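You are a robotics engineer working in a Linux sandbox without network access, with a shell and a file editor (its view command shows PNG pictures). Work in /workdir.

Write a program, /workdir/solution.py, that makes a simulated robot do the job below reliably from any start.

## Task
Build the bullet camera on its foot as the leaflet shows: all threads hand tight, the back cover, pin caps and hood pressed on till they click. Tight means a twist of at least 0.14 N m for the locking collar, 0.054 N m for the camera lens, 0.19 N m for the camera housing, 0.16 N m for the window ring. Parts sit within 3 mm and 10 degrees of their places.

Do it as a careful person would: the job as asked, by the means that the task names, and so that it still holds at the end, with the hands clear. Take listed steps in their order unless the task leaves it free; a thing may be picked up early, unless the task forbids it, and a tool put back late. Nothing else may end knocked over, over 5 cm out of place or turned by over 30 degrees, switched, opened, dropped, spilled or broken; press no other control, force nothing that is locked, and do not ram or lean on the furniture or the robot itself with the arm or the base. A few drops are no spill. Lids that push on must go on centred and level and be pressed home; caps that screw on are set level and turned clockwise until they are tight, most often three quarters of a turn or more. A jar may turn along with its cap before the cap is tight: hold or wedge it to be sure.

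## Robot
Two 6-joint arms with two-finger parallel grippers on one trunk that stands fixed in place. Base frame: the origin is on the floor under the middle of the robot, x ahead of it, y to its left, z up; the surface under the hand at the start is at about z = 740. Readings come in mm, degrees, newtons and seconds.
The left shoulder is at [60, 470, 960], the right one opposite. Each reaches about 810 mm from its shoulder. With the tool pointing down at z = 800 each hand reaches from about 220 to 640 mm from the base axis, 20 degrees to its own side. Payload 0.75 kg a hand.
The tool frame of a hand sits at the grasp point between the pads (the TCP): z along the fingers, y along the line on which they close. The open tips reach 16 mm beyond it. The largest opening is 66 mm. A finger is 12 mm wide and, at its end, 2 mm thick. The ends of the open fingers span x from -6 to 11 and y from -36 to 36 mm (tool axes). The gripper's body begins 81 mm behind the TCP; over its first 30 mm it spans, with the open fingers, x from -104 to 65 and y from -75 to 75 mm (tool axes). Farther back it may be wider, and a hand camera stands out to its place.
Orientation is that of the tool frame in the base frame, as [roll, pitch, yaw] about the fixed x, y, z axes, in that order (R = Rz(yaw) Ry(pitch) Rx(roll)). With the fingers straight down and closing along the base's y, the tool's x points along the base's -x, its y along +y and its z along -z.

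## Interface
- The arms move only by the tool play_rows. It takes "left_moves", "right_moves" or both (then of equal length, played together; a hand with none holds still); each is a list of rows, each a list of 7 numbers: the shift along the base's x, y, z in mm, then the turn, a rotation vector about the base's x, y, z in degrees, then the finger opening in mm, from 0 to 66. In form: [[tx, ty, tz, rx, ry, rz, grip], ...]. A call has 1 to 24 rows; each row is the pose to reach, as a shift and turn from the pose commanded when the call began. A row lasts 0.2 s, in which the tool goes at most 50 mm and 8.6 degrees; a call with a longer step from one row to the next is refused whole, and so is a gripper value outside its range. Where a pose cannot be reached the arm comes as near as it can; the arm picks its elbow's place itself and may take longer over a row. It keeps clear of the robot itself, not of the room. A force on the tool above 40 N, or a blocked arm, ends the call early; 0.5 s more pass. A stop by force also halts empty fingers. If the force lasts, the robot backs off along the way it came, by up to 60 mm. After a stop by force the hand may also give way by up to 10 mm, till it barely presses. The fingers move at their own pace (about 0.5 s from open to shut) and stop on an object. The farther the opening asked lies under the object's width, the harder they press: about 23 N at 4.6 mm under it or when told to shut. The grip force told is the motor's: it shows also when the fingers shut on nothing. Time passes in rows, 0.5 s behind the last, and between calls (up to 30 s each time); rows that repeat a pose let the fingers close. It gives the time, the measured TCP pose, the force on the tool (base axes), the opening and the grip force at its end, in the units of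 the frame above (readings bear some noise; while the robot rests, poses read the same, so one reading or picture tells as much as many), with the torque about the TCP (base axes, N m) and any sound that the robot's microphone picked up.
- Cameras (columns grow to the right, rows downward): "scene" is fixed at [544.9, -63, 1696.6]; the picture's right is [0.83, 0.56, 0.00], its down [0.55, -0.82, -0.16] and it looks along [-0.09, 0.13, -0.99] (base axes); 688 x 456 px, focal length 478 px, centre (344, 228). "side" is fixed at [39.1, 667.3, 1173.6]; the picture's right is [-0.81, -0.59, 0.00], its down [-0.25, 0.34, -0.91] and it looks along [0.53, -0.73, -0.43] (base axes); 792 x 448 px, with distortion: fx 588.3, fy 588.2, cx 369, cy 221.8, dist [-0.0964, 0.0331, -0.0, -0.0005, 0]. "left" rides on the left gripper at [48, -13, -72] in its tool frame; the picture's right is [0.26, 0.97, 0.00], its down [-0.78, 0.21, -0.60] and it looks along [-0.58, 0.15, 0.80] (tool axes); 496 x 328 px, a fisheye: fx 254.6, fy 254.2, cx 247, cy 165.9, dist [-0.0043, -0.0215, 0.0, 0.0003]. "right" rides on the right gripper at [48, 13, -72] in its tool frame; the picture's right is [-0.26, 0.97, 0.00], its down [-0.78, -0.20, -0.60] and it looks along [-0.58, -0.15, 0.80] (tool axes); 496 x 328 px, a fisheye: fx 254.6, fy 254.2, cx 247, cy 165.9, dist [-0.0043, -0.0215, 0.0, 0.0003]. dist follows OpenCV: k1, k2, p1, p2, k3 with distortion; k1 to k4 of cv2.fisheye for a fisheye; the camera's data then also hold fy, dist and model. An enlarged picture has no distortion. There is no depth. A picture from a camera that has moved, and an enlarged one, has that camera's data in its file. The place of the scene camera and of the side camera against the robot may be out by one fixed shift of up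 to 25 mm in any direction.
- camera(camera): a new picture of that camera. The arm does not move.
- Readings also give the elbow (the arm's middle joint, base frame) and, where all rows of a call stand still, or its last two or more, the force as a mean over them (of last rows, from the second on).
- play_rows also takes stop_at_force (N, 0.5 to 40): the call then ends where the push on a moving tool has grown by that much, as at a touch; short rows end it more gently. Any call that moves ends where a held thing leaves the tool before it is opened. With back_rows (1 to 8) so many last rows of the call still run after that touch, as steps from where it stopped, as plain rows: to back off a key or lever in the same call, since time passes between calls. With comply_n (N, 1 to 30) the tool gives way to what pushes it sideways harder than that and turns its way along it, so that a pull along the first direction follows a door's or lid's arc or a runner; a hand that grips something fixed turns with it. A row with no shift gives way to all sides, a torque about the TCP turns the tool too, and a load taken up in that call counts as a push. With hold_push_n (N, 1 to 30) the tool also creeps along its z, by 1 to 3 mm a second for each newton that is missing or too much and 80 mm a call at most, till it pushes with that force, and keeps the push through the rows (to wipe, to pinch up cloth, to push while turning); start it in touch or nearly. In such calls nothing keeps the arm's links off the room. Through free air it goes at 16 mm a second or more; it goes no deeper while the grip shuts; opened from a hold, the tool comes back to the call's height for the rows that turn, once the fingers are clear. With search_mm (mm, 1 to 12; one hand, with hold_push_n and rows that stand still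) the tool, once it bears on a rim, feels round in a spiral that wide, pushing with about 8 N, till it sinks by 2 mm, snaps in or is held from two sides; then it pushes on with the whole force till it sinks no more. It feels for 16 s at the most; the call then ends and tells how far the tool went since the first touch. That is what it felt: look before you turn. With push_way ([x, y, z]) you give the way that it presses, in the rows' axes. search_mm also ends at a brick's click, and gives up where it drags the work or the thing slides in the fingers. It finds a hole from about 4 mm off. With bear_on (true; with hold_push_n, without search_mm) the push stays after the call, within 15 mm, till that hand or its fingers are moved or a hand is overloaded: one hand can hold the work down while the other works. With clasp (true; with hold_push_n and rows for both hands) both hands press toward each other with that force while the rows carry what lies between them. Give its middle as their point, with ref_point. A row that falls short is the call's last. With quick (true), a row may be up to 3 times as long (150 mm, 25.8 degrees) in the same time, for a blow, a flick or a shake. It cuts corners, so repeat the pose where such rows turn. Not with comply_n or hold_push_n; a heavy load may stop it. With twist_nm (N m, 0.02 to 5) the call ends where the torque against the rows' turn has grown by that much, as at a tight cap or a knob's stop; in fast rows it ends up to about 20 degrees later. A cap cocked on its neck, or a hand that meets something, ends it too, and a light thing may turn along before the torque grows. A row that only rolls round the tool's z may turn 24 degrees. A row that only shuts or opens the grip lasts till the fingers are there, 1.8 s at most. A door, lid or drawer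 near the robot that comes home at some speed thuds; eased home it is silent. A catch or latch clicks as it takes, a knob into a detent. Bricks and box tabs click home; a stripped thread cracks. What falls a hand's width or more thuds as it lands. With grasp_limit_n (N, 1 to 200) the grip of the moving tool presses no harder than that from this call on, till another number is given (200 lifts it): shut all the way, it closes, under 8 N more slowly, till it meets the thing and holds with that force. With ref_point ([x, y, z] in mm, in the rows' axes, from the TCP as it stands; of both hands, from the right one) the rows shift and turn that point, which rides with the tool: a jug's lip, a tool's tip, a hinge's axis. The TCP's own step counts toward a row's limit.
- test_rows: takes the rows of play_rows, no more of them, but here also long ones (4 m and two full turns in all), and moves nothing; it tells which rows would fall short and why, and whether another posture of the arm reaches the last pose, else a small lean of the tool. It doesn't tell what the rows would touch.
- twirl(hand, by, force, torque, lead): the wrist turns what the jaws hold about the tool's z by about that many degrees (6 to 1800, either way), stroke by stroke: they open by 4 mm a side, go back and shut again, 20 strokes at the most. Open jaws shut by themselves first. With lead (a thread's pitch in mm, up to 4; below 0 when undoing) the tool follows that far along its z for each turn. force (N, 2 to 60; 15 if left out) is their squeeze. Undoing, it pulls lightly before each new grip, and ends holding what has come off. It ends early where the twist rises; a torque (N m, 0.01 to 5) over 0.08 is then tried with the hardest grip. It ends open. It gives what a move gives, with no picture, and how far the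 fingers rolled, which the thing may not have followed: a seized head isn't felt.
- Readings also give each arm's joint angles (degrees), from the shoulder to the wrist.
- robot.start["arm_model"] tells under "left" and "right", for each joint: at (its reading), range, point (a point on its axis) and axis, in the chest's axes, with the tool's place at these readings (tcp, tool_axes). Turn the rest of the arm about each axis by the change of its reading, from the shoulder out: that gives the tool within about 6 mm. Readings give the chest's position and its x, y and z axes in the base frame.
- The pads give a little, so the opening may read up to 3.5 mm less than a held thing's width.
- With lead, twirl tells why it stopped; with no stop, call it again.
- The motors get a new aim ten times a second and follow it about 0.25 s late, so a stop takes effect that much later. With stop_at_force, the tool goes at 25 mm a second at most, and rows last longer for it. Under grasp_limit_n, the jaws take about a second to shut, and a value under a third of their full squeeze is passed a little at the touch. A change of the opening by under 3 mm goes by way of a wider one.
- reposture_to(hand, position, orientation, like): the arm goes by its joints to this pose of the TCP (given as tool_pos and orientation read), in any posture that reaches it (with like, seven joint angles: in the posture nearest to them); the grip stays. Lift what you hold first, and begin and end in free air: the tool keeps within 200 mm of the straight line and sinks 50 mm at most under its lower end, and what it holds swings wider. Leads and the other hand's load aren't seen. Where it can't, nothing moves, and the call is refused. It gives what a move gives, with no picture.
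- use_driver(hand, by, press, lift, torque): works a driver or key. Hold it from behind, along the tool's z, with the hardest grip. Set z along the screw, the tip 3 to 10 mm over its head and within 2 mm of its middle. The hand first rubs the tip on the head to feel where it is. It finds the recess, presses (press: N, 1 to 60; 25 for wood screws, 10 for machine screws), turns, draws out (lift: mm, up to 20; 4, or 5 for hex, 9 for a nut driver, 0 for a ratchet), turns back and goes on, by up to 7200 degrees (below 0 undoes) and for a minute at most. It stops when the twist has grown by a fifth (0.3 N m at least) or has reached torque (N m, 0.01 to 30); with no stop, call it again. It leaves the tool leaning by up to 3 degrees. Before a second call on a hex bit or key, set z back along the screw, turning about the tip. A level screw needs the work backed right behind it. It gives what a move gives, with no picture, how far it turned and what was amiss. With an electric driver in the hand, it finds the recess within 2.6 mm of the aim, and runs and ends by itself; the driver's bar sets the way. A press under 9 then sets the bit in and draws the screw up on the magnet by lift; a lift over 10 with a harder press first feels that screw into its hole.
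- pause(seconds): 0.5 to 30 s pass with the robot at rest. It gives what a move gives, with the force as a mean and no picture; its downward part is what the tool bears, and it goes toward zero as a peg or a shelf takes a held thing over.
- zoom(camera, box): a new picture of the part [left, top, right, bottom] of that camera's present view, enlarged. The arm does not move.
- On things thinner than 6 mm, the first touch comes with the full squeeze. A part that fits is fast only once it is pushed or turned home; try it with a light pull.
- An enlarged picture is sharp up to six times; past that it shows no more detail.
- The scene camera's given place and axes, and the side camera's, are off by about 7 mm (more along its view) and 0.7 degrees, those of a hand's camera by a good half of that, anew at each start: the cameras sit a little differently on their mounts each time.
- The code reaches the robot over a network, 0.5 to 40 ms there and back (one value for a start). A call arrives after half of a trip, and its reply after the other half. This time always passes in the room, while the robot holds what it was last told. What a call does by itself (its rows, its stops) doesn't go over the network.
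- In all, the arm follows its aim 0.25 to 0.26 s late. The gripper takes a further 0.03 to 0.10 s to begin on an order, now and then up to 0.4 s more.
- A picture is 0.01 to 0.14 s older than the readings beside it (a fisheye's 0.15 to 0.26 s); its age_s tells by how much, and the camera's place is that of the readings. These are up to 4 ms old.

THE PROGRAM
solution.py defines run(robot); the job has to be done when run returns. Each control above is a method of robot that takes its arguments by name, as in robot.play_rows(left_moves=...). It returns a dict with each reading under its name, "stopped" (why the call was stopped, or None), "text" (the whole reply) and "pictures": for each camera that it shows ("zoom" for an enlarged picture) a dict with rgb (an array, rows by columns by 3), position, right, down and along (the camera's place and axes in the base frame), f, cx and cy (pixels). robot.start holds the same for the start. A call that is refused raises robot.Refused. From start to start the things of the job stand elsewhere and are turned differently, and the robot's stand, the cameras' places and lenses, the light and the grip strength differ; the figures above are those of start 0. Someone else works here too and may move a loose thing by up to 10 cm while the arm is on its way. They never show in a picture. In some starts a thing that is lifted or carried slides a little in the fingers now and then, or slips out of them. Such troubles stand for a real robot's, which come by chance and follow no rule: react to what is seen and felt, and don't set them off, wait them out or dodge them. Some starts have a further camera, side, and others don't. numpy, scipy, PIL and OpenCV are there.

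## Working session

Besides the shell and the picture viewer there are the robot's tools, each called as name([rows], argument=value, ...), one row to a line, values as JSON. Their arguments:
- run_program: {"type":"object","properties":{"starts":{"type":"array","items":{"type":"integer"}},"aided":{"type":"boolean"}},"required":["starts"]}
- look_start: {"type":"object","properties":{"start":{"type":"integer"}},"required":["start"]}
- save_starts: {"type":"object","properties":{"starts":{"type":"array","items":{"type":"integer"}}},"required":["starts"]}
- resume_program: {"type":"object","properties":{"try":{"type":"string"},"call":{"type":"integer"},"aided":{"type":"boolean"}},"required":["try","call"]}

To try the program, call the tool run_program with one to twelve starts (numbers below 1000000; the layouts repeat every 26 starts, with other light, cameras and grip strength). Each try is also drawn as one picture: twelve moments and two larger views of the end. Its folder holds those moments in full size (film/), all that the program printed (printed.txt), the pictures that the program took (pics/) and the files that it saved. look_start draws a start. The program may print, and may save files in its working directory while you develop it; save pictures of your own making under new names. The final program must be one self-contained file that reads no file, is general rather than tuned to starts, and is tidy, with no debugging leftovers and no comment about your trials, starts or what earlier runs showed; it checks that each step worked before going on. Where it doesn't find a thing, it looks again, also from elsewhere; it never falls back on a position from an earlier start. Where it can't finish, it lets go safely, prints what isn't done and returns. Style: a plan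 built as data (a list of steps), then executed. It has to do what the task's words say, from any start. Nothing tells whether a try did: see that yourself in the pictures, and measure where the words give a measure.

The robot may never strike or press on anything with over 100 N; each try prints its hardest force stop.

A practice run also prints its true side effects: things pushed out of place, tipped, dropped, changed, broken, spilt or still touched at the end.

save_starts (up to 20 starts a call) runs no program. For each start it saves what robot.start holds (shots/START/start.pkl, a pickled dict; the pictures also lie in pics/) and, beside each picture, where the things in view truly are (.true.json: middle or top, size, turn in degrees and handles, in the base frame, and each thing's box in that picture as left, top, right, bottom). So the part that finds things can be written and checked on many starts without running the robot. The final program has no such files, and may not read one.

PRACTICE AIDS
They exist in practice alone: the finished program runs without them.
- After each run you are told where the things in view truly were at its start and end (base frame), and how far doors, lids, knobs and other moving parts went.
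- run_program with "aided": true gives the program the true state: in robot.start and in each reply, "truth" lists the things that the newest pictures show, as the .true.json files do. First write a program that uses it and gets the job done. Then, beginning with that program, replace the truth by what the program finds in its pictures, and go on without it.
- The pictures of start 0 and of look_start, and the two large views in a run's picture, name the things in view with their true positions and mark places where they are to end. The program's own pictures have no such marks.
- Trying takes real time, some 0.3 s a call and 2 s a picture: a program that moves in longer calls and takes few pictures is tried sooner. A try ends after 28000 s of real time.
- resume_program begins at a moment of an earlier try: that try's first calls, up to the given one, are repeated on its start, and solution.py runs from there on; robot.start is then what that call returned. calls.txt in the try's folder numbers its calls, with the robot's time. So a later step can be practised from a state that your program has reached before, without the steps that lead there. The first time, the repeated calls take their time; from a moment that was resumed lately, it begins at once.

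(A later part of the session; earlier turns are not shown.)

```bash
cd /workdir; cat src/h_arm.py src/i_bench.py
```

```text
# ---------------------------------------------------------------- one arm

PLAY = np.array([0.31, 0.88, 0.45, 0.14, 0.11, 0.29])   # how far friction lets each joint trail its aim
DROOP = np.array([0, 0.165, 0.19, 0.5, 0.5, 0])         # degrees of sag for each N m
GIVE = np.array([0.165, 0.165, 0.19, 0.5, 0.5, 1.0])
GRIND = np.array([7, 24, 9, 2, 2, 1.3])
SPREAD, DOUBT, EFFORT, LIMIT, SLACK, TWIST, UPRIGHT = 0.45, 0.1 * PLAY, 0.03, 0.07, 0.06, 0.05, 1.3
CHANCE = np.vstack([np.zeros(6), np.random.default_rng(0).normal(size=(400, 6))])


class Trouble(Exception):
    """A step did not work out."""


class Lost(Trouble):
    """A part is not where it was thought to be."""


class Arm:
    """Moves one arm in the kit's frame, allowing for the sag and the play of its joints."""

    def __init__(self, robot, hand, sounds):
        self.robot, self.hand, self.side = robot, hand, 1 if hand == "left" else -1
        self.shoulder = pose((60, 470 * self.side, 960))
        self.sounds = sounds
        self.note(robot.start)
        self.lens = robot.start["pictures"][hand]
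        self.mount0 = inv(self.read) @ inv(self.shoulder) @ camera_pose(self.lens)
        self.model = Calibration(self.side, self.shoulder, self.mount0)
        self.command = forward(self.q - self.sag(self.q), self.side)[0]
        self.steady = self.command          # the same, but left alone when the joints' leads are guessed anew
        self.park = inverse(inv(self.shoulder) @ tool_pose((330, 440 * self.side, 1020), 0, 0), self.side)
        self.opening = WIDEST
        self.held, self.hold = None, None   # the part in the fingers, and its pose in the tool's frame
        self.span = 0.0                     # how wide it is between them

    def note(self, reply):
        self.reply = reply
        self.sounds += re.findall("snap|pop", reply.get("heard") or "")
        R = Rotation.from_euler("xyz", self.reading("orientation"), degrees=True).as_matrix()
        self.read = inv(self.shoulder) @ pose(self.reading("tool_pos"), R)
        self.q = inverse(self.read, self.side)
        self.joints = self.reading("joint angles")[[0, 1, 3, 4, 5, 6]]
        self.width = float(self.reading("grip_width"))

    def reading(self, name):
        return np.array(self.reply[f"{self.hand}_{name}"], float)

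    def sag(self, q):
        return DROOP * loads(q, self.side)

    @property
    def T(self):
        return self.model.tool(self.q)

    @property
    def lead(self):
        """How far each joint's aim is ahead of the joint, its sag aside."""
        return inverse(self.command, self.side) - self.joints + self.sag(self.joints)

    def assume(self, lead):
        """Take these for the joints' leads, and the command that goes with them for the present one."""
        self.command = forward(self.joints - self.sag(self.joints) + lead, self.side)[0]

    def play(self, commands, **options):
        """Play commanded poses (from the shoulder) as rows."""
        poses = []
        for A, B in zip([self.command, *commands], commands):
            step = gap(A, B)
            count = int(max(norm(step[:3]) / 48, norm(step[3:]) / 8.3)) + 1
            poses += [nudged(A, step * (i + 1) / count) for i in range(count)]
        for first in range(0, len(poses), 24):
            rows = [[*map(float, gap(self.command, T)), float(self.opening)] for T in poses[first:first + 24]]
            self.note(self.robot.play_rows(**{f"{self.hand}_moves": rows}, **options))
            self.steady = nudged(self.steady, np.array(rows[-1][:6]))
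            self.command = poses[first:first + 24][-1]
            if self.reply["stopped"]:
                self.command = self.steady = self.read
            if self.held and (self.width < self.span - 5 or "left the tool" in (self.reply["stopped"] or "")):
                part, self.held = self.held, None
                raise Lost(f"the {part.kind} left the fingers")
            if self.reply["stopped"] and not re.search("torque|twist", self.reply["stopped"]):
                raise Trouble(f"the {self.hand} arm was stopped")

    def shift(self, *steps, **options):
        """Rows that only shift, each given from the present command in the kit's axes."""
        self.play([pose(self.model.base[:3, :3].T @ step) @ self.command for step in steps], **options)

    def grip(self, opening, **options):
        self.opening = opening
        self.play([self.command], **options)

    def close(self, squeeze):
        """Shut the fingers; an arm that is still being pulled upwards would rise as they touch."""
        self.opening = 0
        self.play([self.command if self.lead[1] > 0 else self.bearing(self.q, 0.6)], grasp_limit_n=squeeze)

    def take(self, part, span):
        """Note that the fingers have shut on a part, and so have centred it and squared it to themselves."""
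        sides = span == KINDS[part.kind].width
        middle = lift(KINDS[part.kind].height if sides else length(part.kind) / 2)
        T = inv(self.T) @ part.T @ middle
        square = swing(T[:3, 2], T[:3, 2] * ((1, 0, 1) if sides else (0, 1, 0)))
        self.held, self.span, self.hold = part, span, pose(T[:3, 3] * (1, 0, 1), square @ T[:3, :3]) @ inv(middle)

    def aims(self, path, lead, start):
        """Commands that take the joints along a path, each pulled through its play; and the last leads."""
        aims = []
        for before, q in zip([start, *path], path):
            lead = np.clip(lead + 6 * (q - before), -PLAY, PLAY)
            aims.append(q - self.sag(q) + lead)
        return list(forward(np.array(aims), self.side)[0]), lead

    def follow(self, path, pace=1.0):
        """Go through free air along a path of joint readings, gathering speed and losing it gently."""
        path = np.array([self.q, *path])
        dense = np.vstack([np.linspace(a, b, 12, endpoint=False) for a, b in zip(path, path[1:])] + [path[-1:]])
        poses = forward(dense, self.side)[0]
        steps = np.array([gap(A, B) for A, B in zip(poses, poses[1:])])
        lengths = np.maximum(norm(steps[:, :3], axis=1) / 34, norm(steps[:, 3:], axis=1) / 6.5)
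        way = np.r_[0, np.cumsum(lengths + 1e-9)]
        count = int(np.ceil(way[-1] / pace)) + 2
        speed = np.minimum(np.minimum(np.arange(1, count + 1), np.arange(count, 0, -1)), 3)
        marks = np.cumsum(speed) / speed.sum() * way[-1]
        rows = np.stack([np.interp(marks, way, joint) for joint in dense.T], 1)
        commands, lead = self.aims(list(rows), np.clip(self.lead, -PLAY, PLAY), self.q)
        commands[-2] = commands[-2] @ turn(z=2 * self.side * np.copysign(1, lead[5]))  # too small a last turn is ignored
        self.play(commands)
        self.assume(np.where(np.abs(lead) < PLAY, np.clip(self.lead, -PLAY, PLAY), lead))

    def glide(self, goal, pace=1.0):
        """Go through free air on a straight line."""
        start = self.T
        step = gap(start, goal)
        count = int(norm(step[:3]) / 8) + 1
        self.follow([self.model.joints(nudged(start, step * (i + 1) / count)) for i in range(count)], pace)

    def miss(self, goal, point=GRIP):
        return goal - apply(self.T, point)

    def nudge(self, goal, point=GRIP, band=(-0.5, 0.5), free=True, touching=False):
        """One small shift, chosen so that with the joints' play a point of the tool comes nearest the goal.

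        Any height within the band round the goal will do. In free air the joints' answer corrects their
        leads; in touch, what they have beyond their play is taken to bear on the work.
        """
        T, axes, places = forward(self.q, self.side)
        moves = np.radians(np.cross(axes, apply(T, point) - places)) @ self.model.base[:3, :3].T
        per_mm = np.linalg.inv(np.c_[moves, axes])[:3]
        lead = np.clip(self.lead, -PLAY, PLAY) if touching else self.lead
        leads = lead + SPREAD * (CHANCE[:32, :3] @ per_mm) + CHANCE[32:64] * DOUBT
        miss = self.miss(goal, point) - UP * ((self.lead - lead) @ moves)[2]
        wanted = miss + UP * np.clip(-miss[2], *band)
        ways = np.array(list(itertools.product((-1, 0, 1), repeat=3)))
        seeds = (ways * (PLAY[:3] + np.abs(wanted @ per_mm)[:3]) - lead[:3]) @ np.linalg.inv(per_mm[:, :3])
        for spread in (2, 1.2, 0.6, 0.25):
            shifts = (seeds[:, None] + spread * CHANCE[:400 // len(seeds), :3] * (1, 1, 2)).reshape(-1, 3)
            pulled = leads + (shifts @ per_mm)[:, None]
            moved = pulled - np.clip(pulled, -PLAY, PLAY)
            off = moved @ moves - miss
            off[..., 2] = UPRIGHT * (off[..., 2] - np.clip(off[..., 2], *band))
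            costs = (np.square(off).sum(2) + EFFORT * np.square(moved).sum(2)).mean(1)
            costs += TWIST * np.square((moved @ axes).mean(1)).sum(1)
            costs += SLACK * np.square(np.minimum(pulled[..., 1].mean(1) - PLAY[1] + 0.2, 0))
            seeds = shifts[np.argsort(costs)[:max(1, len(seeds) // 4)]]
        before = self.joints
        self.shift(seeds[0], seeds[0])
        if free:
            self.recall_leads(self.joints - before)
        return self.miss(goal, point)

    def recall_leads(self, moved):
        """In free air, a joint that has just moved trails its aim by its play, and none trails it by more."""
        likely = np.where(np.abs(moved) > 0.15, np.sign(moved) * PLAY, np.clip(self.lead, -PLAY, PLAY))
        self.assume(likely + np.clip(0.65 * (self.lead - likely), -LIMIT, LIMIT))

    def settle(self, goal, point=GRIP, across=0.4, band=(-1, 1), tries=14):
        """Nudge till the point is that near the goal sideways, and within the band in height."""
        for i in range(tries + 1):
            miss = self.miss(goal, point)
            if norm(miss[:2]) < across * (1 + 0.06 * i) and band[0] - 0.03 * i < -miss[2] < band[1] + 0.03 * i:
                dbg("settled", i, -miss)
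                return True
            if i < tries:
                self.nudge(goal, point, np.add(band, (0.5, -0.5)))
        dbg("unsettled", -miss)
        return False

    def lower(self, goal, point=GRIP, sweep=0.0, tries=3):
        """Come down to the goal, feeling sweep to all sides where it sticks; returns the height that is left."""
        left, stalls = -self.miss(goal, point)[2], 0
        across = np.degrees(np.arctan2(*self.T[1::-1, 1]))
        top = lowest = left
        for i in range(int(left / 1.2) + 2 * tries + 2):
            if left < 0.7 or stalls > tries:
                break
            aside = sweep * rot(UP * (across + 160 * stalls))[:, 0] * (stalls > 0)
            depth = 1.3 + 1.5 * stalls / tries if stalls else min(left, 2.5)
            before, joints = left, self.joints
            self.nudge(goal + aside + UP * (left - depth), point, (-1, 0), free=False, touching=stalls > 0)
            left = -self.miss(goal, point)[2]
            starting = i < 4 and left > top - 0.8
            if starting or left > lowest + 0.7 or before - left > depth + 0.5:
                self.recall_leads(self.joints - joints)
            dbg("lower", stalls, -self.miss(goal, point), self.reading("force"))
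            stalls = 0 if starting or lowest - left > 0.35 + 0.2 * (stalls > 0) else stalls + 1
            lowest = min(lowest, left)
        return left

    def bearing(self, q, force, point=GRIP):
        """The command under which the arm stays at q and pushes down with that force."""
        T, axes, places = forward(q, self.side)
        torque = (axes * np.cross(apply(T, point) - places, -0.001 * force * UP)).sum(1)
        return forward(q - self.sag(q) + GIVE * torque + PLAY * np.tanh(torque / (0.02 * GRIND)), self.side)[0]

    def view(self, around=None, size=40.0):
        """A picture of the hand's camera, enlarged round a point of the kit's frame if one is given."""
        if around is None:
            picture = self.robot.camera(camera=self.hand)["pictures"][self.hand]
        else:
            lens = self.lens
            point = apply(inv(self.T @ self.model.mount), around)
            limits = np.array(lens["rgb"].shape[1::-1])
            half = float(np.clip(lens["f"] * size / norm(point), 28, limits.min() / 2))
            middle = np.clip(project(lens, point), half, limits - half)
            box = [float(v) for v in (*(middle - half), *(middle + half))]
            picture = self.robot.zoom(camera=self.hand, box=box)["pictures"]["zoom"]
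        self.read = inv(self.shoulder) @ camera_pose(picture) @ inv(self.mount0)
        self.q = inverse(self.read, self.side)
        view = View(picture, self.T @ self.model.mount, [(gripper_shape(round(self.width + bool(self.held)), 0.6), self.T)])
        view.q, view.width = self.q, self.width
        return view

    def skeleton(self, q):
        """Points along the forearm and in the gripper, at each of these joint readings."""
        T, _, places = forward(q, self.side)
        forearm = np.linspace(places[..., 2, :], places[..., 3, :], 6, axis=-2)
        return apply(self.model.base, np.concatenate([forearm, apply_all(T, GRIPPER_CORE)], -2))

    def sight_fingers(self):
        """Learn from the fingers' edges how the camera sits on the gripper."""
        view = self.view(apply(self.T, (0, 0, -2)), 50)
        view.screens, shape, found = [], finger_edges(self.width), []
        for shift in itertools.product((-6, 0, 6), (-6, 0, 6), (-12, -6, 0, 6, 12)):
            view.T = self.mount0 @ pose(shift)
            found.append(locate(view, shape, np.diag(Calibration.SPREAD[18:]) ** 2, 14, (12, 9, 6, 4, 3, 2.5, 2, 2)))
        best = max(found, key=lambda f: f.share)
        dbg("fingers", self.hand, best.share, gap(self.mount0, best.T))
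        if best.share > 0.8:
            self.model.mounts_seen.append((best.T, best.weight / 2))
            self.model.learn()
# ---------------------------------------------------------------- what lies on the table

@dataclass(frozen=True)
class Kind:
    height: float                           # where on its axis the fingers take it
    width: float                            # how wide it is there
    colours: str
    symmetry: int = 0                       # in how many turns it fits; 0 for any
    count: int = 1
    lying: tuple = (90,)                    # how far it is tilted when it has fallen over
    detour: float = 5                       # what it costs to stand it down on the way
    squeeze: float = FULL                   # how hard it is held; a thin board that is squeezed too hard tips over

    @property
    def shades(self):
        return [COLOURS.index(name) for name in self.colours.split()]


KINDS = {
    "power": Kind(-0.5, 44.6, "green yellow", 1, squeeze=18), "sensor": Kind(-0.5, 44.6, "blue", 1, squeeze=18),
    "infrared": Kind(-0.5, 44.6, "red", 1, squeeze=18), "seal": Kind(1, 56, "orange red"),
    "cover": Kind(36.5, 49.4, "white", 2, lying=(47, 112), detour=12), "housing": Kind(42, 56, "white"), "hood": Kind(19, 62, "white", 1),
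    "window": Kind(12.5, 56, "dark"), "lens": Kind(20, 16, "dark"), "collar": Kind(7, 29.8, "dark white"),
    "cap": Kind(8.5, 9, "yellow", count=2), "spacer": Kind(7.5, 9, "white", count=4),
}


@dataclass(eq=False)
class Part:
    kind: str
    T: np.ndarray
    fitted: bool = False
    quality: float = 1.0                    # how well the pictures bore out its pose

    @property
    def shape(self):
        return SHAPES[self.kind]

    @property
    def points(self):
        return apply(self.T, cloud(self.kind))

    @property
    def middle(self):
        return apply(self.T, UP * length(self.kind) / 2)

    @property
    def on_stand(self):
        return self.kind in STANDS and norm(gap(self.T, pose(STANDS[self.kind]))) < 2.5


@functools.lru_cache(None)
def landmarks(stocked):
    """The mat and its fixtures, with those kinds of parts on their stands."""
    shape = Shape().include(SHAPES["kit"], pose()).include(SHAPES["foot"], pose())
    for kind in stocked:
        shape.include(SHAPES[kind], pose(STANDS[kind]))
    return shape


@functools.lru_cache(None)
def cloud(kind, step=1.2):
    return SHAPES[kind].surface(step, slice(1, None) if kind == "kit" else slice(None))


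def length(kind):
    return cloud(kind)[:, 2].max()


def ground(points, margin=0):
    """The height of the mat or the table at those points."""
    lows, highs = np.transpose(MAT)
    return np.where(((lows - margin < points[..., :2]) & (points[..., :2] < highs + margin)).all(-1), 0.0, TABLE)


class Terrain:
    """The height of everything on the table, on a 1 mm grid in the kit's frame."""

    CORNER, SIZE = np.array([-420, -620]), np.array([800, 1240])
    MARGINS = (1, 3, 6, 12)

    def __init__(self, parts, clutter=None):
        self.heights = np.full(self.SIZE, TABLE, np.float32)
        for corner in itertools.product((0, 1), (0, 1), [0]) if clutter is not None else ():
            self.heights[self.cells(clutter + corner)] = 70
        (x0, y0), (x1, y1) = np.transpose(MAT) - self.CORNER
        self.heights[x0:x1 + 1, y0:y1 + 1] = 0
        for points in [cloud("kit"), cloud("stands")] + [part.points for part in parts]:
            np.maximum.at(self.heights, self.cells(points), points[:, 2])
        self.widened = {}

    def cells(self, points):
        cells = np.clip(np.rint(points[..., :2] - self.CORNER).astype(int), 0, self.SIZE - 1)
        return cells[..., 0], cells[..., 1]

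    def above(self, points, margin):
        """How high the points are over all that lies within margin of them."""
        if margin not in self.widened:
            disc = cv2.getStructuringElement(cv2.MORPH_ELLIPSE, (2 * margin + 1,) * 2)
            self.widened[margin] = cv2.dilate(self.heights, disc)
        return points[..., 2] - self.widened[margin][self.cells(points)]

    def room(self, poses, opening):
        """For each tool pose: the widest of the margins that the gripper keeps, or 0."""
        fingers, body = (apply_all(poses, points) for points in gripper_points(opening))
        room = np.zeros(len(poses))
        for margin in self.MARGINS:
            wide = max(6, margin)
            free = (self.above(fingers, margin).min(1) > 0.4) & (self.above(body, wide).min(1) > 2 + margin / 2)
            room[free] = margin
        return room
```

```bash
cd /workdir; cat src/k1_bench.py src/k2_finding.py src/k3_handling.py
```

```text
# ---------------------------------------------------------------- both arms at the table

class Bench:
    """The two arms and what is known of the things before them."""

    def __init__(self, robot):
        self.robot = robot
        self.sounds = []
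        self.arms = [Arm(robot, hand, self.sounds) for hand in ("left", "right")]
        self.parts = [Part("foot", pose(), fitted=True)]
        self.clutter = None
        self.site = pose()                  # where the foot stands

    def other(self, arm):
        return self.arms[arm is self.arms[0]]

    def terrain(self, *without):
        return Terrain([p for p in self.parts if p not in without and all(p is not arm.held for arm in self.arms)], self.clutter)

    def screens(self, *parts, reach=110):
        """What may hide those parts."""
        for arm in self.arms:
            if arm.held:
                arm.held.T = arm.T @ arm.hold
        near = [(p.shape, p.T) for p in self.parts if p not in parts and norm(p.middle - parts[-1].middle) < reach]
        return near + [(SHAPES["kit"], pose())] * bool(parts[-1].points[:, 2].min() < -3)

    def travel(self, arm, goal, polite=False):
        """Go over everything to a pose of the tool; unless polite, have the other arm get out of the way."""
        load = apply(arm.hold, cloud(arm.held.kind, 4)) if arm.held else np.zeros((0, 3))
        path, other = route(arm, goal, self.terrain(), load), self.other(arm)
        swept = np.vstack([np.linspace(a, b, 2 + int(np.abs(b - a).max() / 5)) for a, b in zip([arm.q, *path], path)])
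        if not polite and clearance(arm, swept, other, [other.q]) < 115:
            self.park(other)
        arm.follow(path)

    def park(self, arm):
        if np.abs(arm.q - arm.park).max() > 4:
            self.travel(arm, arm.model.tool(arm.park), polite=True)

    def watch(self, arm, poses):
        """Have the other hand look at the foot from the side, clear of this arm at those poses of its tool."""
        other, point, work = self.other(arm), self.site[:3, 3] + 85 * UP, arm.model.joints(np.array(poses))
        options = np.array(list(itertools.product((270, 300, 330), (0, -12, -24, 12), (17, 23, 29), (10, 20, 30))))
        eyes = np.array([eye_pose(other, point, distance, heading(other, point) + other.side * yaw, dip, tilt)
                         for distance, yaw, dip, tilt in options])
        joints = other.model.joints(eyes)
        costs = strain(other, eyes) + np.abs(options - (270, 0, 17, 30)) @ (0.01, 0.03, 0.06, 0.02)
        costs += (np.abs(joints - other.q).max(1) > 4) + 20 * (self.terrain().room(lift(-12) @ eyes, int(WIDEST)) < 12)
        for i in np.argsort(costs)[:np.isfinite(costs).sum()]:
            if clearance(other, [joints[i]], arm, work) > 125:
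                if np.abs(joints[i] - other.q).max() > 4:
                    other.opening = WIDEST
                    self.travel(other, eyes[i], polite=True)
                    self.sight(other)
                return
        self.park(other)

    def sight(self, arm, search=12):
        """Take a wide picture, and learn from the mat and its fixtures where the hand truly is."""
        arm.shift(np.zeros(3))
        view, found = arm.view(), []
        shape = landmarks(tuple(p.kind for p in self.parts if p.on_stand and p is not arm.held))
        believed, doubt = view.T, 4 * arm.model.doubt(view.q) + np.diag([1, 1, 0, 0, 0, 0.1]) ** 2
        if arm.held:
            view.screens.append((arm.held.shape, arm.T @ arm.hold))
        for roll in (0, -2.5, 2.5, -5, 5)[:1 + 4 * (search > 20)]:
            view.T = believed @ turn(z=roll)
            found.append(locate(view, shape, doubt, search, (10, 8, 6, 5, 4, 3, 2.5, 2, 2)))
            if found[-1].share > 0.75:
                break
        best = max(found, key=lambda f: f.share)
        dbg("sight", arm.hand, best.share, best.count, gap(believed, best.T))
        view.T, view.slop, view.fields = believed, (0.4, 0.4), {}
        if best.share > 0.5 and best.count > 60:
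            arm.model.learn(view.q, best.T, best.weight)
            view.T = best.T
        return view
# ---------------------------------------------------------------- looking for the parts

# Where the left hand looks from (place, yaw and tilt of the tool); the right hand's looks are their mirror images.
LOOKS = (((-235, 130, 190), -10, -12), ((-120, 120, 150), -55, 0), ((-190, 230, 170), -80, 0), ((-225, 300, 190), 0, -10),
         ((-50, 300, 170), -10, 0), ((10, 200, 170), -20, 8), ((-40, 170, 130), -70, 15), ((-130, 20, 140), -10, 15),
         ((-35, 35, 175), -45, 30))


class Finder(Bench):
    """Finds the mat and the parts that lie about on it."""

    def find_kit(self):
        """Put both arms' models into the frame of the mat."""
        for x, y, z in ((320, 240, 1000), (400, 200, 1080), (280, 330, 1080)):
            views = []
            for arm in self.arms:
                arm.follow([inverse(inv(arm.shoulder) @ tool_pose((x, y * arm.side, z), -20 * arm.side, 0), arm.side)])
            for arm in self.arms:
                arm.shift(np.zeros(3))
                views.append(arm.view())
            picture = self.robot.camera(camera="scene")["pictures"]["scene"]
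            kit = find_mat(views + [View(picture, camera_pose(picture))])
            if kit is not None:
                break
        else:
            raise Trouble("the kit's mat is not in sight")
        for arm in self.arms:
            arm.model = Calibration(arm.side, inv(kit) @ arm.shoulder, arm.mount0)
            arm.follow([arm.park])
        self.parts += [Part(kind, pose(at)) for kind, at in STANDS.items()]

    def look_round(self, arm, stray):
        """Pictures of this arm's half of the mat, from places that stray that far from the usual ones."""
        views, terrain, mirror = [], self.terrain(), (1, arm.side, 1)
        for i, (point, yaw, tilt) in enumerate(LOOKS):
            new = len(arm.model.sightings) < 2
            T = tool_pose(np.add(point, stray) * mirror, yaw * arm.side, tilt)
            while terrain.room(lift(-35) @ within_reach(arm, T)[None], int(WIDEST)) < 12:
                T = lift(10) @ T
            arm.opening = 40 if new and i == 1 else WIDEST
            self.travel(arm, within_reach(arm, T))
            if new:
                arm.shift(np.zeros(3))
                arm.sight_fingers()
            views.append(self.sight(arm, 60 if new else 12))
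        self.park(arm)
        return views

    def viewpoints(self, part):
        """Two arms and poses of their tools that show the part from near by, from different sides."""
        point, terrain, around, options = part.middle, self.terrain(), self.terrain(part), []
        grid = np.array(list(itertools.product((140, 180, 230), range(-120, 121, 15), (-15, 0, 15, 30))))
        for arm in self.arms:
            eyes = np.array([eye_pose(arm, point, distance + KINDS[part.kind].width / 2, heading(arm, point) + yaw, 54 - tilt, tilt)
                             for distance, yaw, tilt in grid])
            rays = unit(apply_all(eyes, arm.model.mount[None, :3, 3]) - point)
            hidden = (around.above(point + rays * np.arange(6, 130, 2)[:, None], 3) < 0).any(1)
            costs = strain(arm, eyes) + grid[:, 0] / 30 + np.abs(grid[:, 2] - 10) / 20 + 8 * hidden
            costs[terrain.room(lift(-12) @ eyes, int(WIDEST)) < 12] = np.inf
            options += [(cost, arm, eye, ray[0]) for cost, eye, ray in zip(costs, eyes, rays) if np.isfinite(cost)]
        options = sorted(options, key=lambda option: option[0])[:150]
        if len(options) < 2:
            return []
        pair = min(itertools.combinations(options, 2),
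                   key=lambda pair: pair[0][0] + pair[1][0] + 8 * max(0.0, pair[0][3] @ pair[1][3] - 0.55))
        return [option[1:3] for option in pair]

    def inspect(self, part):
        """Settle from two close pictures how a part lies; returns whether it is there at all."""
        views = []
        for arm, eye in self.viewpoints(part):
            arm.opening = WIDEST
            self.travel(arm, eye)
            wide = self.sight(arm)
            views.append(arm.view(part.middle, 32 + KINDS[part.kind].width))
            views[-1].T, views[-1].slop = wide.T @ inv(camera_pose(wide.lens)) @ camera_pose(views[-1].lens), (0.5, 0.5)
        if views:
            part.quality, part.T = examine(part.kind, views, part.middle * (1, 1, 0), 5 + 0.1 * KINDS[part.kind].width,
                                           [part.T[:3, :3], *postures(part.kind)], [p for p in self.parts if p is not part])
            dbg("inspected", part.kind, Fit(part.T, part.quality, 0, None, np.zeros((2, 3))), part.T, views)
        return part.quality > 0.45

    def missing(self):
        return [name for name, kind in KINDS.items() for _ in range(kind.count - sum(p.kind == name for p in self.parts))]

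    def take_stock(self):
        """Find the mat and the parts; what is not seen at first is looked for from other places."""
        self.find_kit()
        for attempt in range(3):
            if self.missing():
                self.survey(attempt)

    def survey(self, attempt):
        """Look over the whole mat: check the parts that are known, and find those that are not."""
        stray = 12 * min(attempt, 3) * (rot(UP * 130 * attempt)[:, 0] + UP / 2)
        views, mistaken = [view for arm in self.arms for view in self.look_round(arm, stray)], []
        for part in [p for p in self.parts if not p.fitted]:
            quality, _ = polish(part.kind, nearest_views(views, part.kind, part.middle), part.T, (1, 1, 0.5), 1, self.screens(part))
            dbg("checked", part.kind, quality)
            if quality < 0.38:
                self.parts.remove(part)
        for _ in range(4):
            found, self.clutter = find_parts(views, self.parts, self.missing(), mistaken)
            self.parts += found
            dbg("found", *found)
            doubted = [part for part in found if part.quality < 0.75 or angle(part.T[:3, 2], UP) > 3]
            wrong = [part for part in doubted if not self.inspect(part)]
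            self.parts, mistaken = [p for p in self.parts if p not in wrong], mistaken + wrong
            if not wrong:
                break
# ---------------------------------------------------------------- handling parts

@dataclass
class Leg:
    """One carry of a part: its grasp at the start, and the pose in which it is to end."""
    cost: float
    part: Part
    arm: Arm
    tool: np.ndarray
    width: float
    opening: float
    goal: np.ndarray
    last: bool


class Handler(Finder):
    """Takes parts up and sets them down."""

    def free_spots(self, part, terrain):
        """Places on the mat, within reach of both arms, with the most room round them."""
        between = np.mean([arm.model.base[:2, 3] for arm in self.arms], 0)
        xs, ys = np.meshgrid(np.arange(MAT[0][0] + 40, -50, 8), between[1] + np.arange(-180, 181, 8))
        spots = np.c_[xs.ravel(), ys.ravel(), 0 * xs.ravel()]
        room = cv2.distanceTransform((terrain.heights < 1).astype(np.uint8), cv2.DIST_L2, 5)[terrain.cells(spots)]
        room -= KINDS[part.kind].width / 2
        scores = np.minimum(room, 45) - 0.12 * np.abs(spots[:, 1] - between[1]) - 0.03 * spots[:, 0]
        chosen = []
        for i in np.argsort(-scores):
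            if len(chosen) < 2 and room[i] > 10 and all(norm(spots[i] - spot) > 50 for spot in chosen):
                chosen.append(spots[i])
        return chosen

    def rests(self, part, terrain):
        """The poses in which a part can be laid down to be taken anew, the upright ones first."""
        if part.kind in STANDS:
            return [pose(STANDS[part.kind])]
        turns = [np.eye(3)] + [rot(rot(UP * yaw)[:, 0] * KINDS[part.kind].lying[0]) for yaw in range(0, 360, 45)]
        spots = np.array(self.free_spots(part, terrain))
        return [pose(origin, R) for R in turns for origin in rested(part.kind, R, spots)] if len(spots) else []

    def holds(self, part, T, terrain):
        return holds(self.arms, part.kind, T, terrain, length(part.kind) - KINDS[part.kind].height + 25)

    def plan(self, part, target, finish, relay=False):
        """The next carry on the way to the target pose, where finish is the table of costs; with relay, one to a rest."""
        symmetry, terrain = KINDS[part.kind].symmetry, self.terrain(part)
        start, stops = self.holds(part, part.T, terrain), [(finish, 0.0)]

        def leg(goal, end, further):
            cost, (arm, *cell), last = cheapest_leg(start.costs, end, symmetry)
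            tool, width, opening = (table[tuple(cell)] for table in (start.poses, start.widths, start.openings))
            goal = goal @ turn(z=YAWS[last] - YAWS[cell[1]])
            return Leg(cost + further, part, self.arms[arm], tool, width, opening, goal, end is finish)

        best = leg(target, finish, np.inf if relay else 0.0)
        for T in self.rests(part, terrain):
            upright = T[2, 2] > 0.99
            detour = KINDS[part.kind].detour * (1 if upright else 1.5)
            if best.cost > start.costs.min() + finish.min() + detour:
                table = self.holds(part, T, terrain).costs
                for i in range(len(YAWS) // symmetry if symmetry and upright else 1):
                    turned = np.roll(table, -i, -1)
                    further = detour + min(cheapest_leg(turned, end, symmetry)[0] + rest for end, rest in stops[:1 if upright else None])
                    best = min(best, leg(T @ turn(z=YAWS[i]), turned, further), key=lambda leg: leg.cost)
                    if upright and i % 3 == 0:
                        stops.append((turned, further))
        return best

    def close_look(self, arm, part):
        """Correct the pose of a part that lies before the fingers."""
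        self.sight(arm)
        view = arm.view(part.middle, 20 + 0.6 * max(KINDS[part.kind].width, length(part.kind)))
        upright = part.T[2, 2] > 0.999
        for search in (4, 12):
            quality, T = polish(part.kind, [view], part.T, (3, 3, 0.7), 0.5 if upright else 2, self.screens(part), search)
            dbg("seen", part.kind, Fit(T, quality, 0, None, np.zeros((1, 3))), part.T, [view])
            if quality > 0.45:
                part.T = T
                return
        raise Lost(f"the {part.kind} is not where it was")

    def pick(self, leg):
        """Take a part as the leg says; returns False if it has to be planned anew."""
        arm, part = leg.arm, leg.part
        grasp, before = inv(part.T) @ leg.tool, part.T
        up = unit(UP - leg.tool[:3, 1] * leg.tool[2, 1])
        over = ((part.points - apply(leg.tool, GRIP)) @ up).max() + 6
        arm.opening = leg.opening
        self.travel(arm, within_reach(arm, pose(up * (over + 6)) @ leg.tool @ lift(-12)))
        self.close_look(arm, part)
        change = gap(before, part.T)
        if norm(change[:3]) > 6 or norm(change[3:]) > 10:
            return False
        tool = part.T @ grasp
        point, back = apply(tool, GRIP), leeway(part.kind, part.T, tool)
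        if back.any():
            arm.glide(pose(back + up * (over + 3)) @ tool)
            arm.glide(pose(back + up * 4) @ tool)
            arm.settle(point + back + UP, across=0.6)
            for share in (0.7, 0.45, 0.2):
                arm.nudge(point + share * back + UP)
        elif leg.opening - leg.width < 11 or self.terrain(part).room(tool[None], int(leg.opening)) < 6:
            arm.glide(pose(up * (over + 3)) @ tool)
            arm.settle(point + up * over, across=0.6, band=(-1.5, 3))
            if up[2] < 0.995:
                arm.glide(pose(up * 4) @ tool)
            arm.lower(point + 3 * up)
        else:
            arm.glide(pose(up * 4) @ tool)
        if arm.settle(point, across=0.8, band=(-0.9, 0.9)):
            arm.close(KINDS[part.kind].squeeze)
            dbg("closed", arm.width, -arm.miss(point))
        if not leg.width - 3 < arm.width < leg.width + 1:
            self.withdraw(arm, part, leg.opening, over + 10)
            return False
        arm.take(part, leg.width)
        arm.glide(within_reach(arm, lift(20) @ arm.T))
        return True

    def measure_held(self, arm, views):
        """Find from pictures how the part sits in the fingers."""
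        part = arm.held
        others = self.screens(part)
        found = held_pose(part.kind, views, part.T, arm.T @ pose(GRIP), others)
        dbg("held", part.kind, found, part.T, views)
        if found.share < 0.3:
            raise Trouble(f"the {part.kind} does not sit in the fingers as it should")
        if not KINDS[part.kind].symmetry:
            found.T[:3, :3] = swing(part.T[:3, 2], found.T[:3, 2]) @ part.T[:3, :3]
        part.T, arm.hold = found.T, inv(arm.T) @ found.T

    def withdraw(self, arm, part, opening, rise):
        """Open the fingers and take them away from the part."""
        arm.grip(opening)
        tool, back = arm.T, leeway(part.kind, part.T, arm.T)
        for share in (0.3, 0.6, 1) if back.any() else ():
            arm.nudge(apply(tool, GRIP) + share * back)
        arm.glide(within_reach(arm, pose(back + rise * unit(UP - tool[:3, 1] * tool[2, 1])) @ tool))

    def let_go(self, arm, spare, rise):
        part, arm.held = arm.held, None
        part.T = arm.T @ arm.hold
        self.withdraw(arm, part, min(WIDEST, round(arm.span + spare)), rise)

    def set_down(self, arm, goal):
        part = arm.held
        self.travel(arm, lift(14) @ goal @ inv(arm.hold))
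        self.sight(arm)
        middle = apply(arm.T @ arm.hold, UP * length(part.kind) / 2)
        with contextlib.suppress(Trouble):
            self.measure_held(arm, [arm.view(middle, 16 + 0.55 * max(KINDS[part.kind].width, length(part.kind)))])
        if within_limits(arm, goal @ inv(arm.hold), 4):
            arm.glide(lift(5) @ goal @ inv(arm.hold))
        point = arm.hold[:3, 3]
        if part.kind in STANDS:
            arm.settle(goal[:3, 3] + 4 * UP, point, across=0.8, band=(-2, 2))
        arm.lower(np.r_[apply(arm.T, point)[:2], goal[2, 3] - 0.5], point)
        self.let_go(arm, 16, length(part.kind) - KINDS[part.kind].height + 20)
        part.T = pose((*part.T[:2, 3], goal[2, 3]), swing(part.T[:3, 2], goal[:3, 2]) @ part.T[:3, :3])
        if goal[2, 2] < 0.99 and not self.inspect(part):
            raise Lost(f"the {part.kind} has rolled away")

    def put_aside(self, arm):
        """Lay the held part down in the easiest way."""
        part, terrain = arm.held, self.terrain()
        goals = np.array([T @ turn(z=yaw) for T in self.rests(part, terrain) for yaw in YAWS])
        tools = goals @ inv(arm.hold)
        costs = strain(arm, tools) + 4 * (goals[:, 2, 2] < 0.99) + 3 * (1 + tools[:, 2, 2])
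        costs += 20 * (terrain.room(lift(1) @ tools, int(min(WIDEST, arm.span + 16))) == 0)
        if not np.isfinite(costs).any():
            raise Trouble(f"the {part.kind} cannot be laid down")
        self.set_down(arm, goals[costs.argmin()])
```

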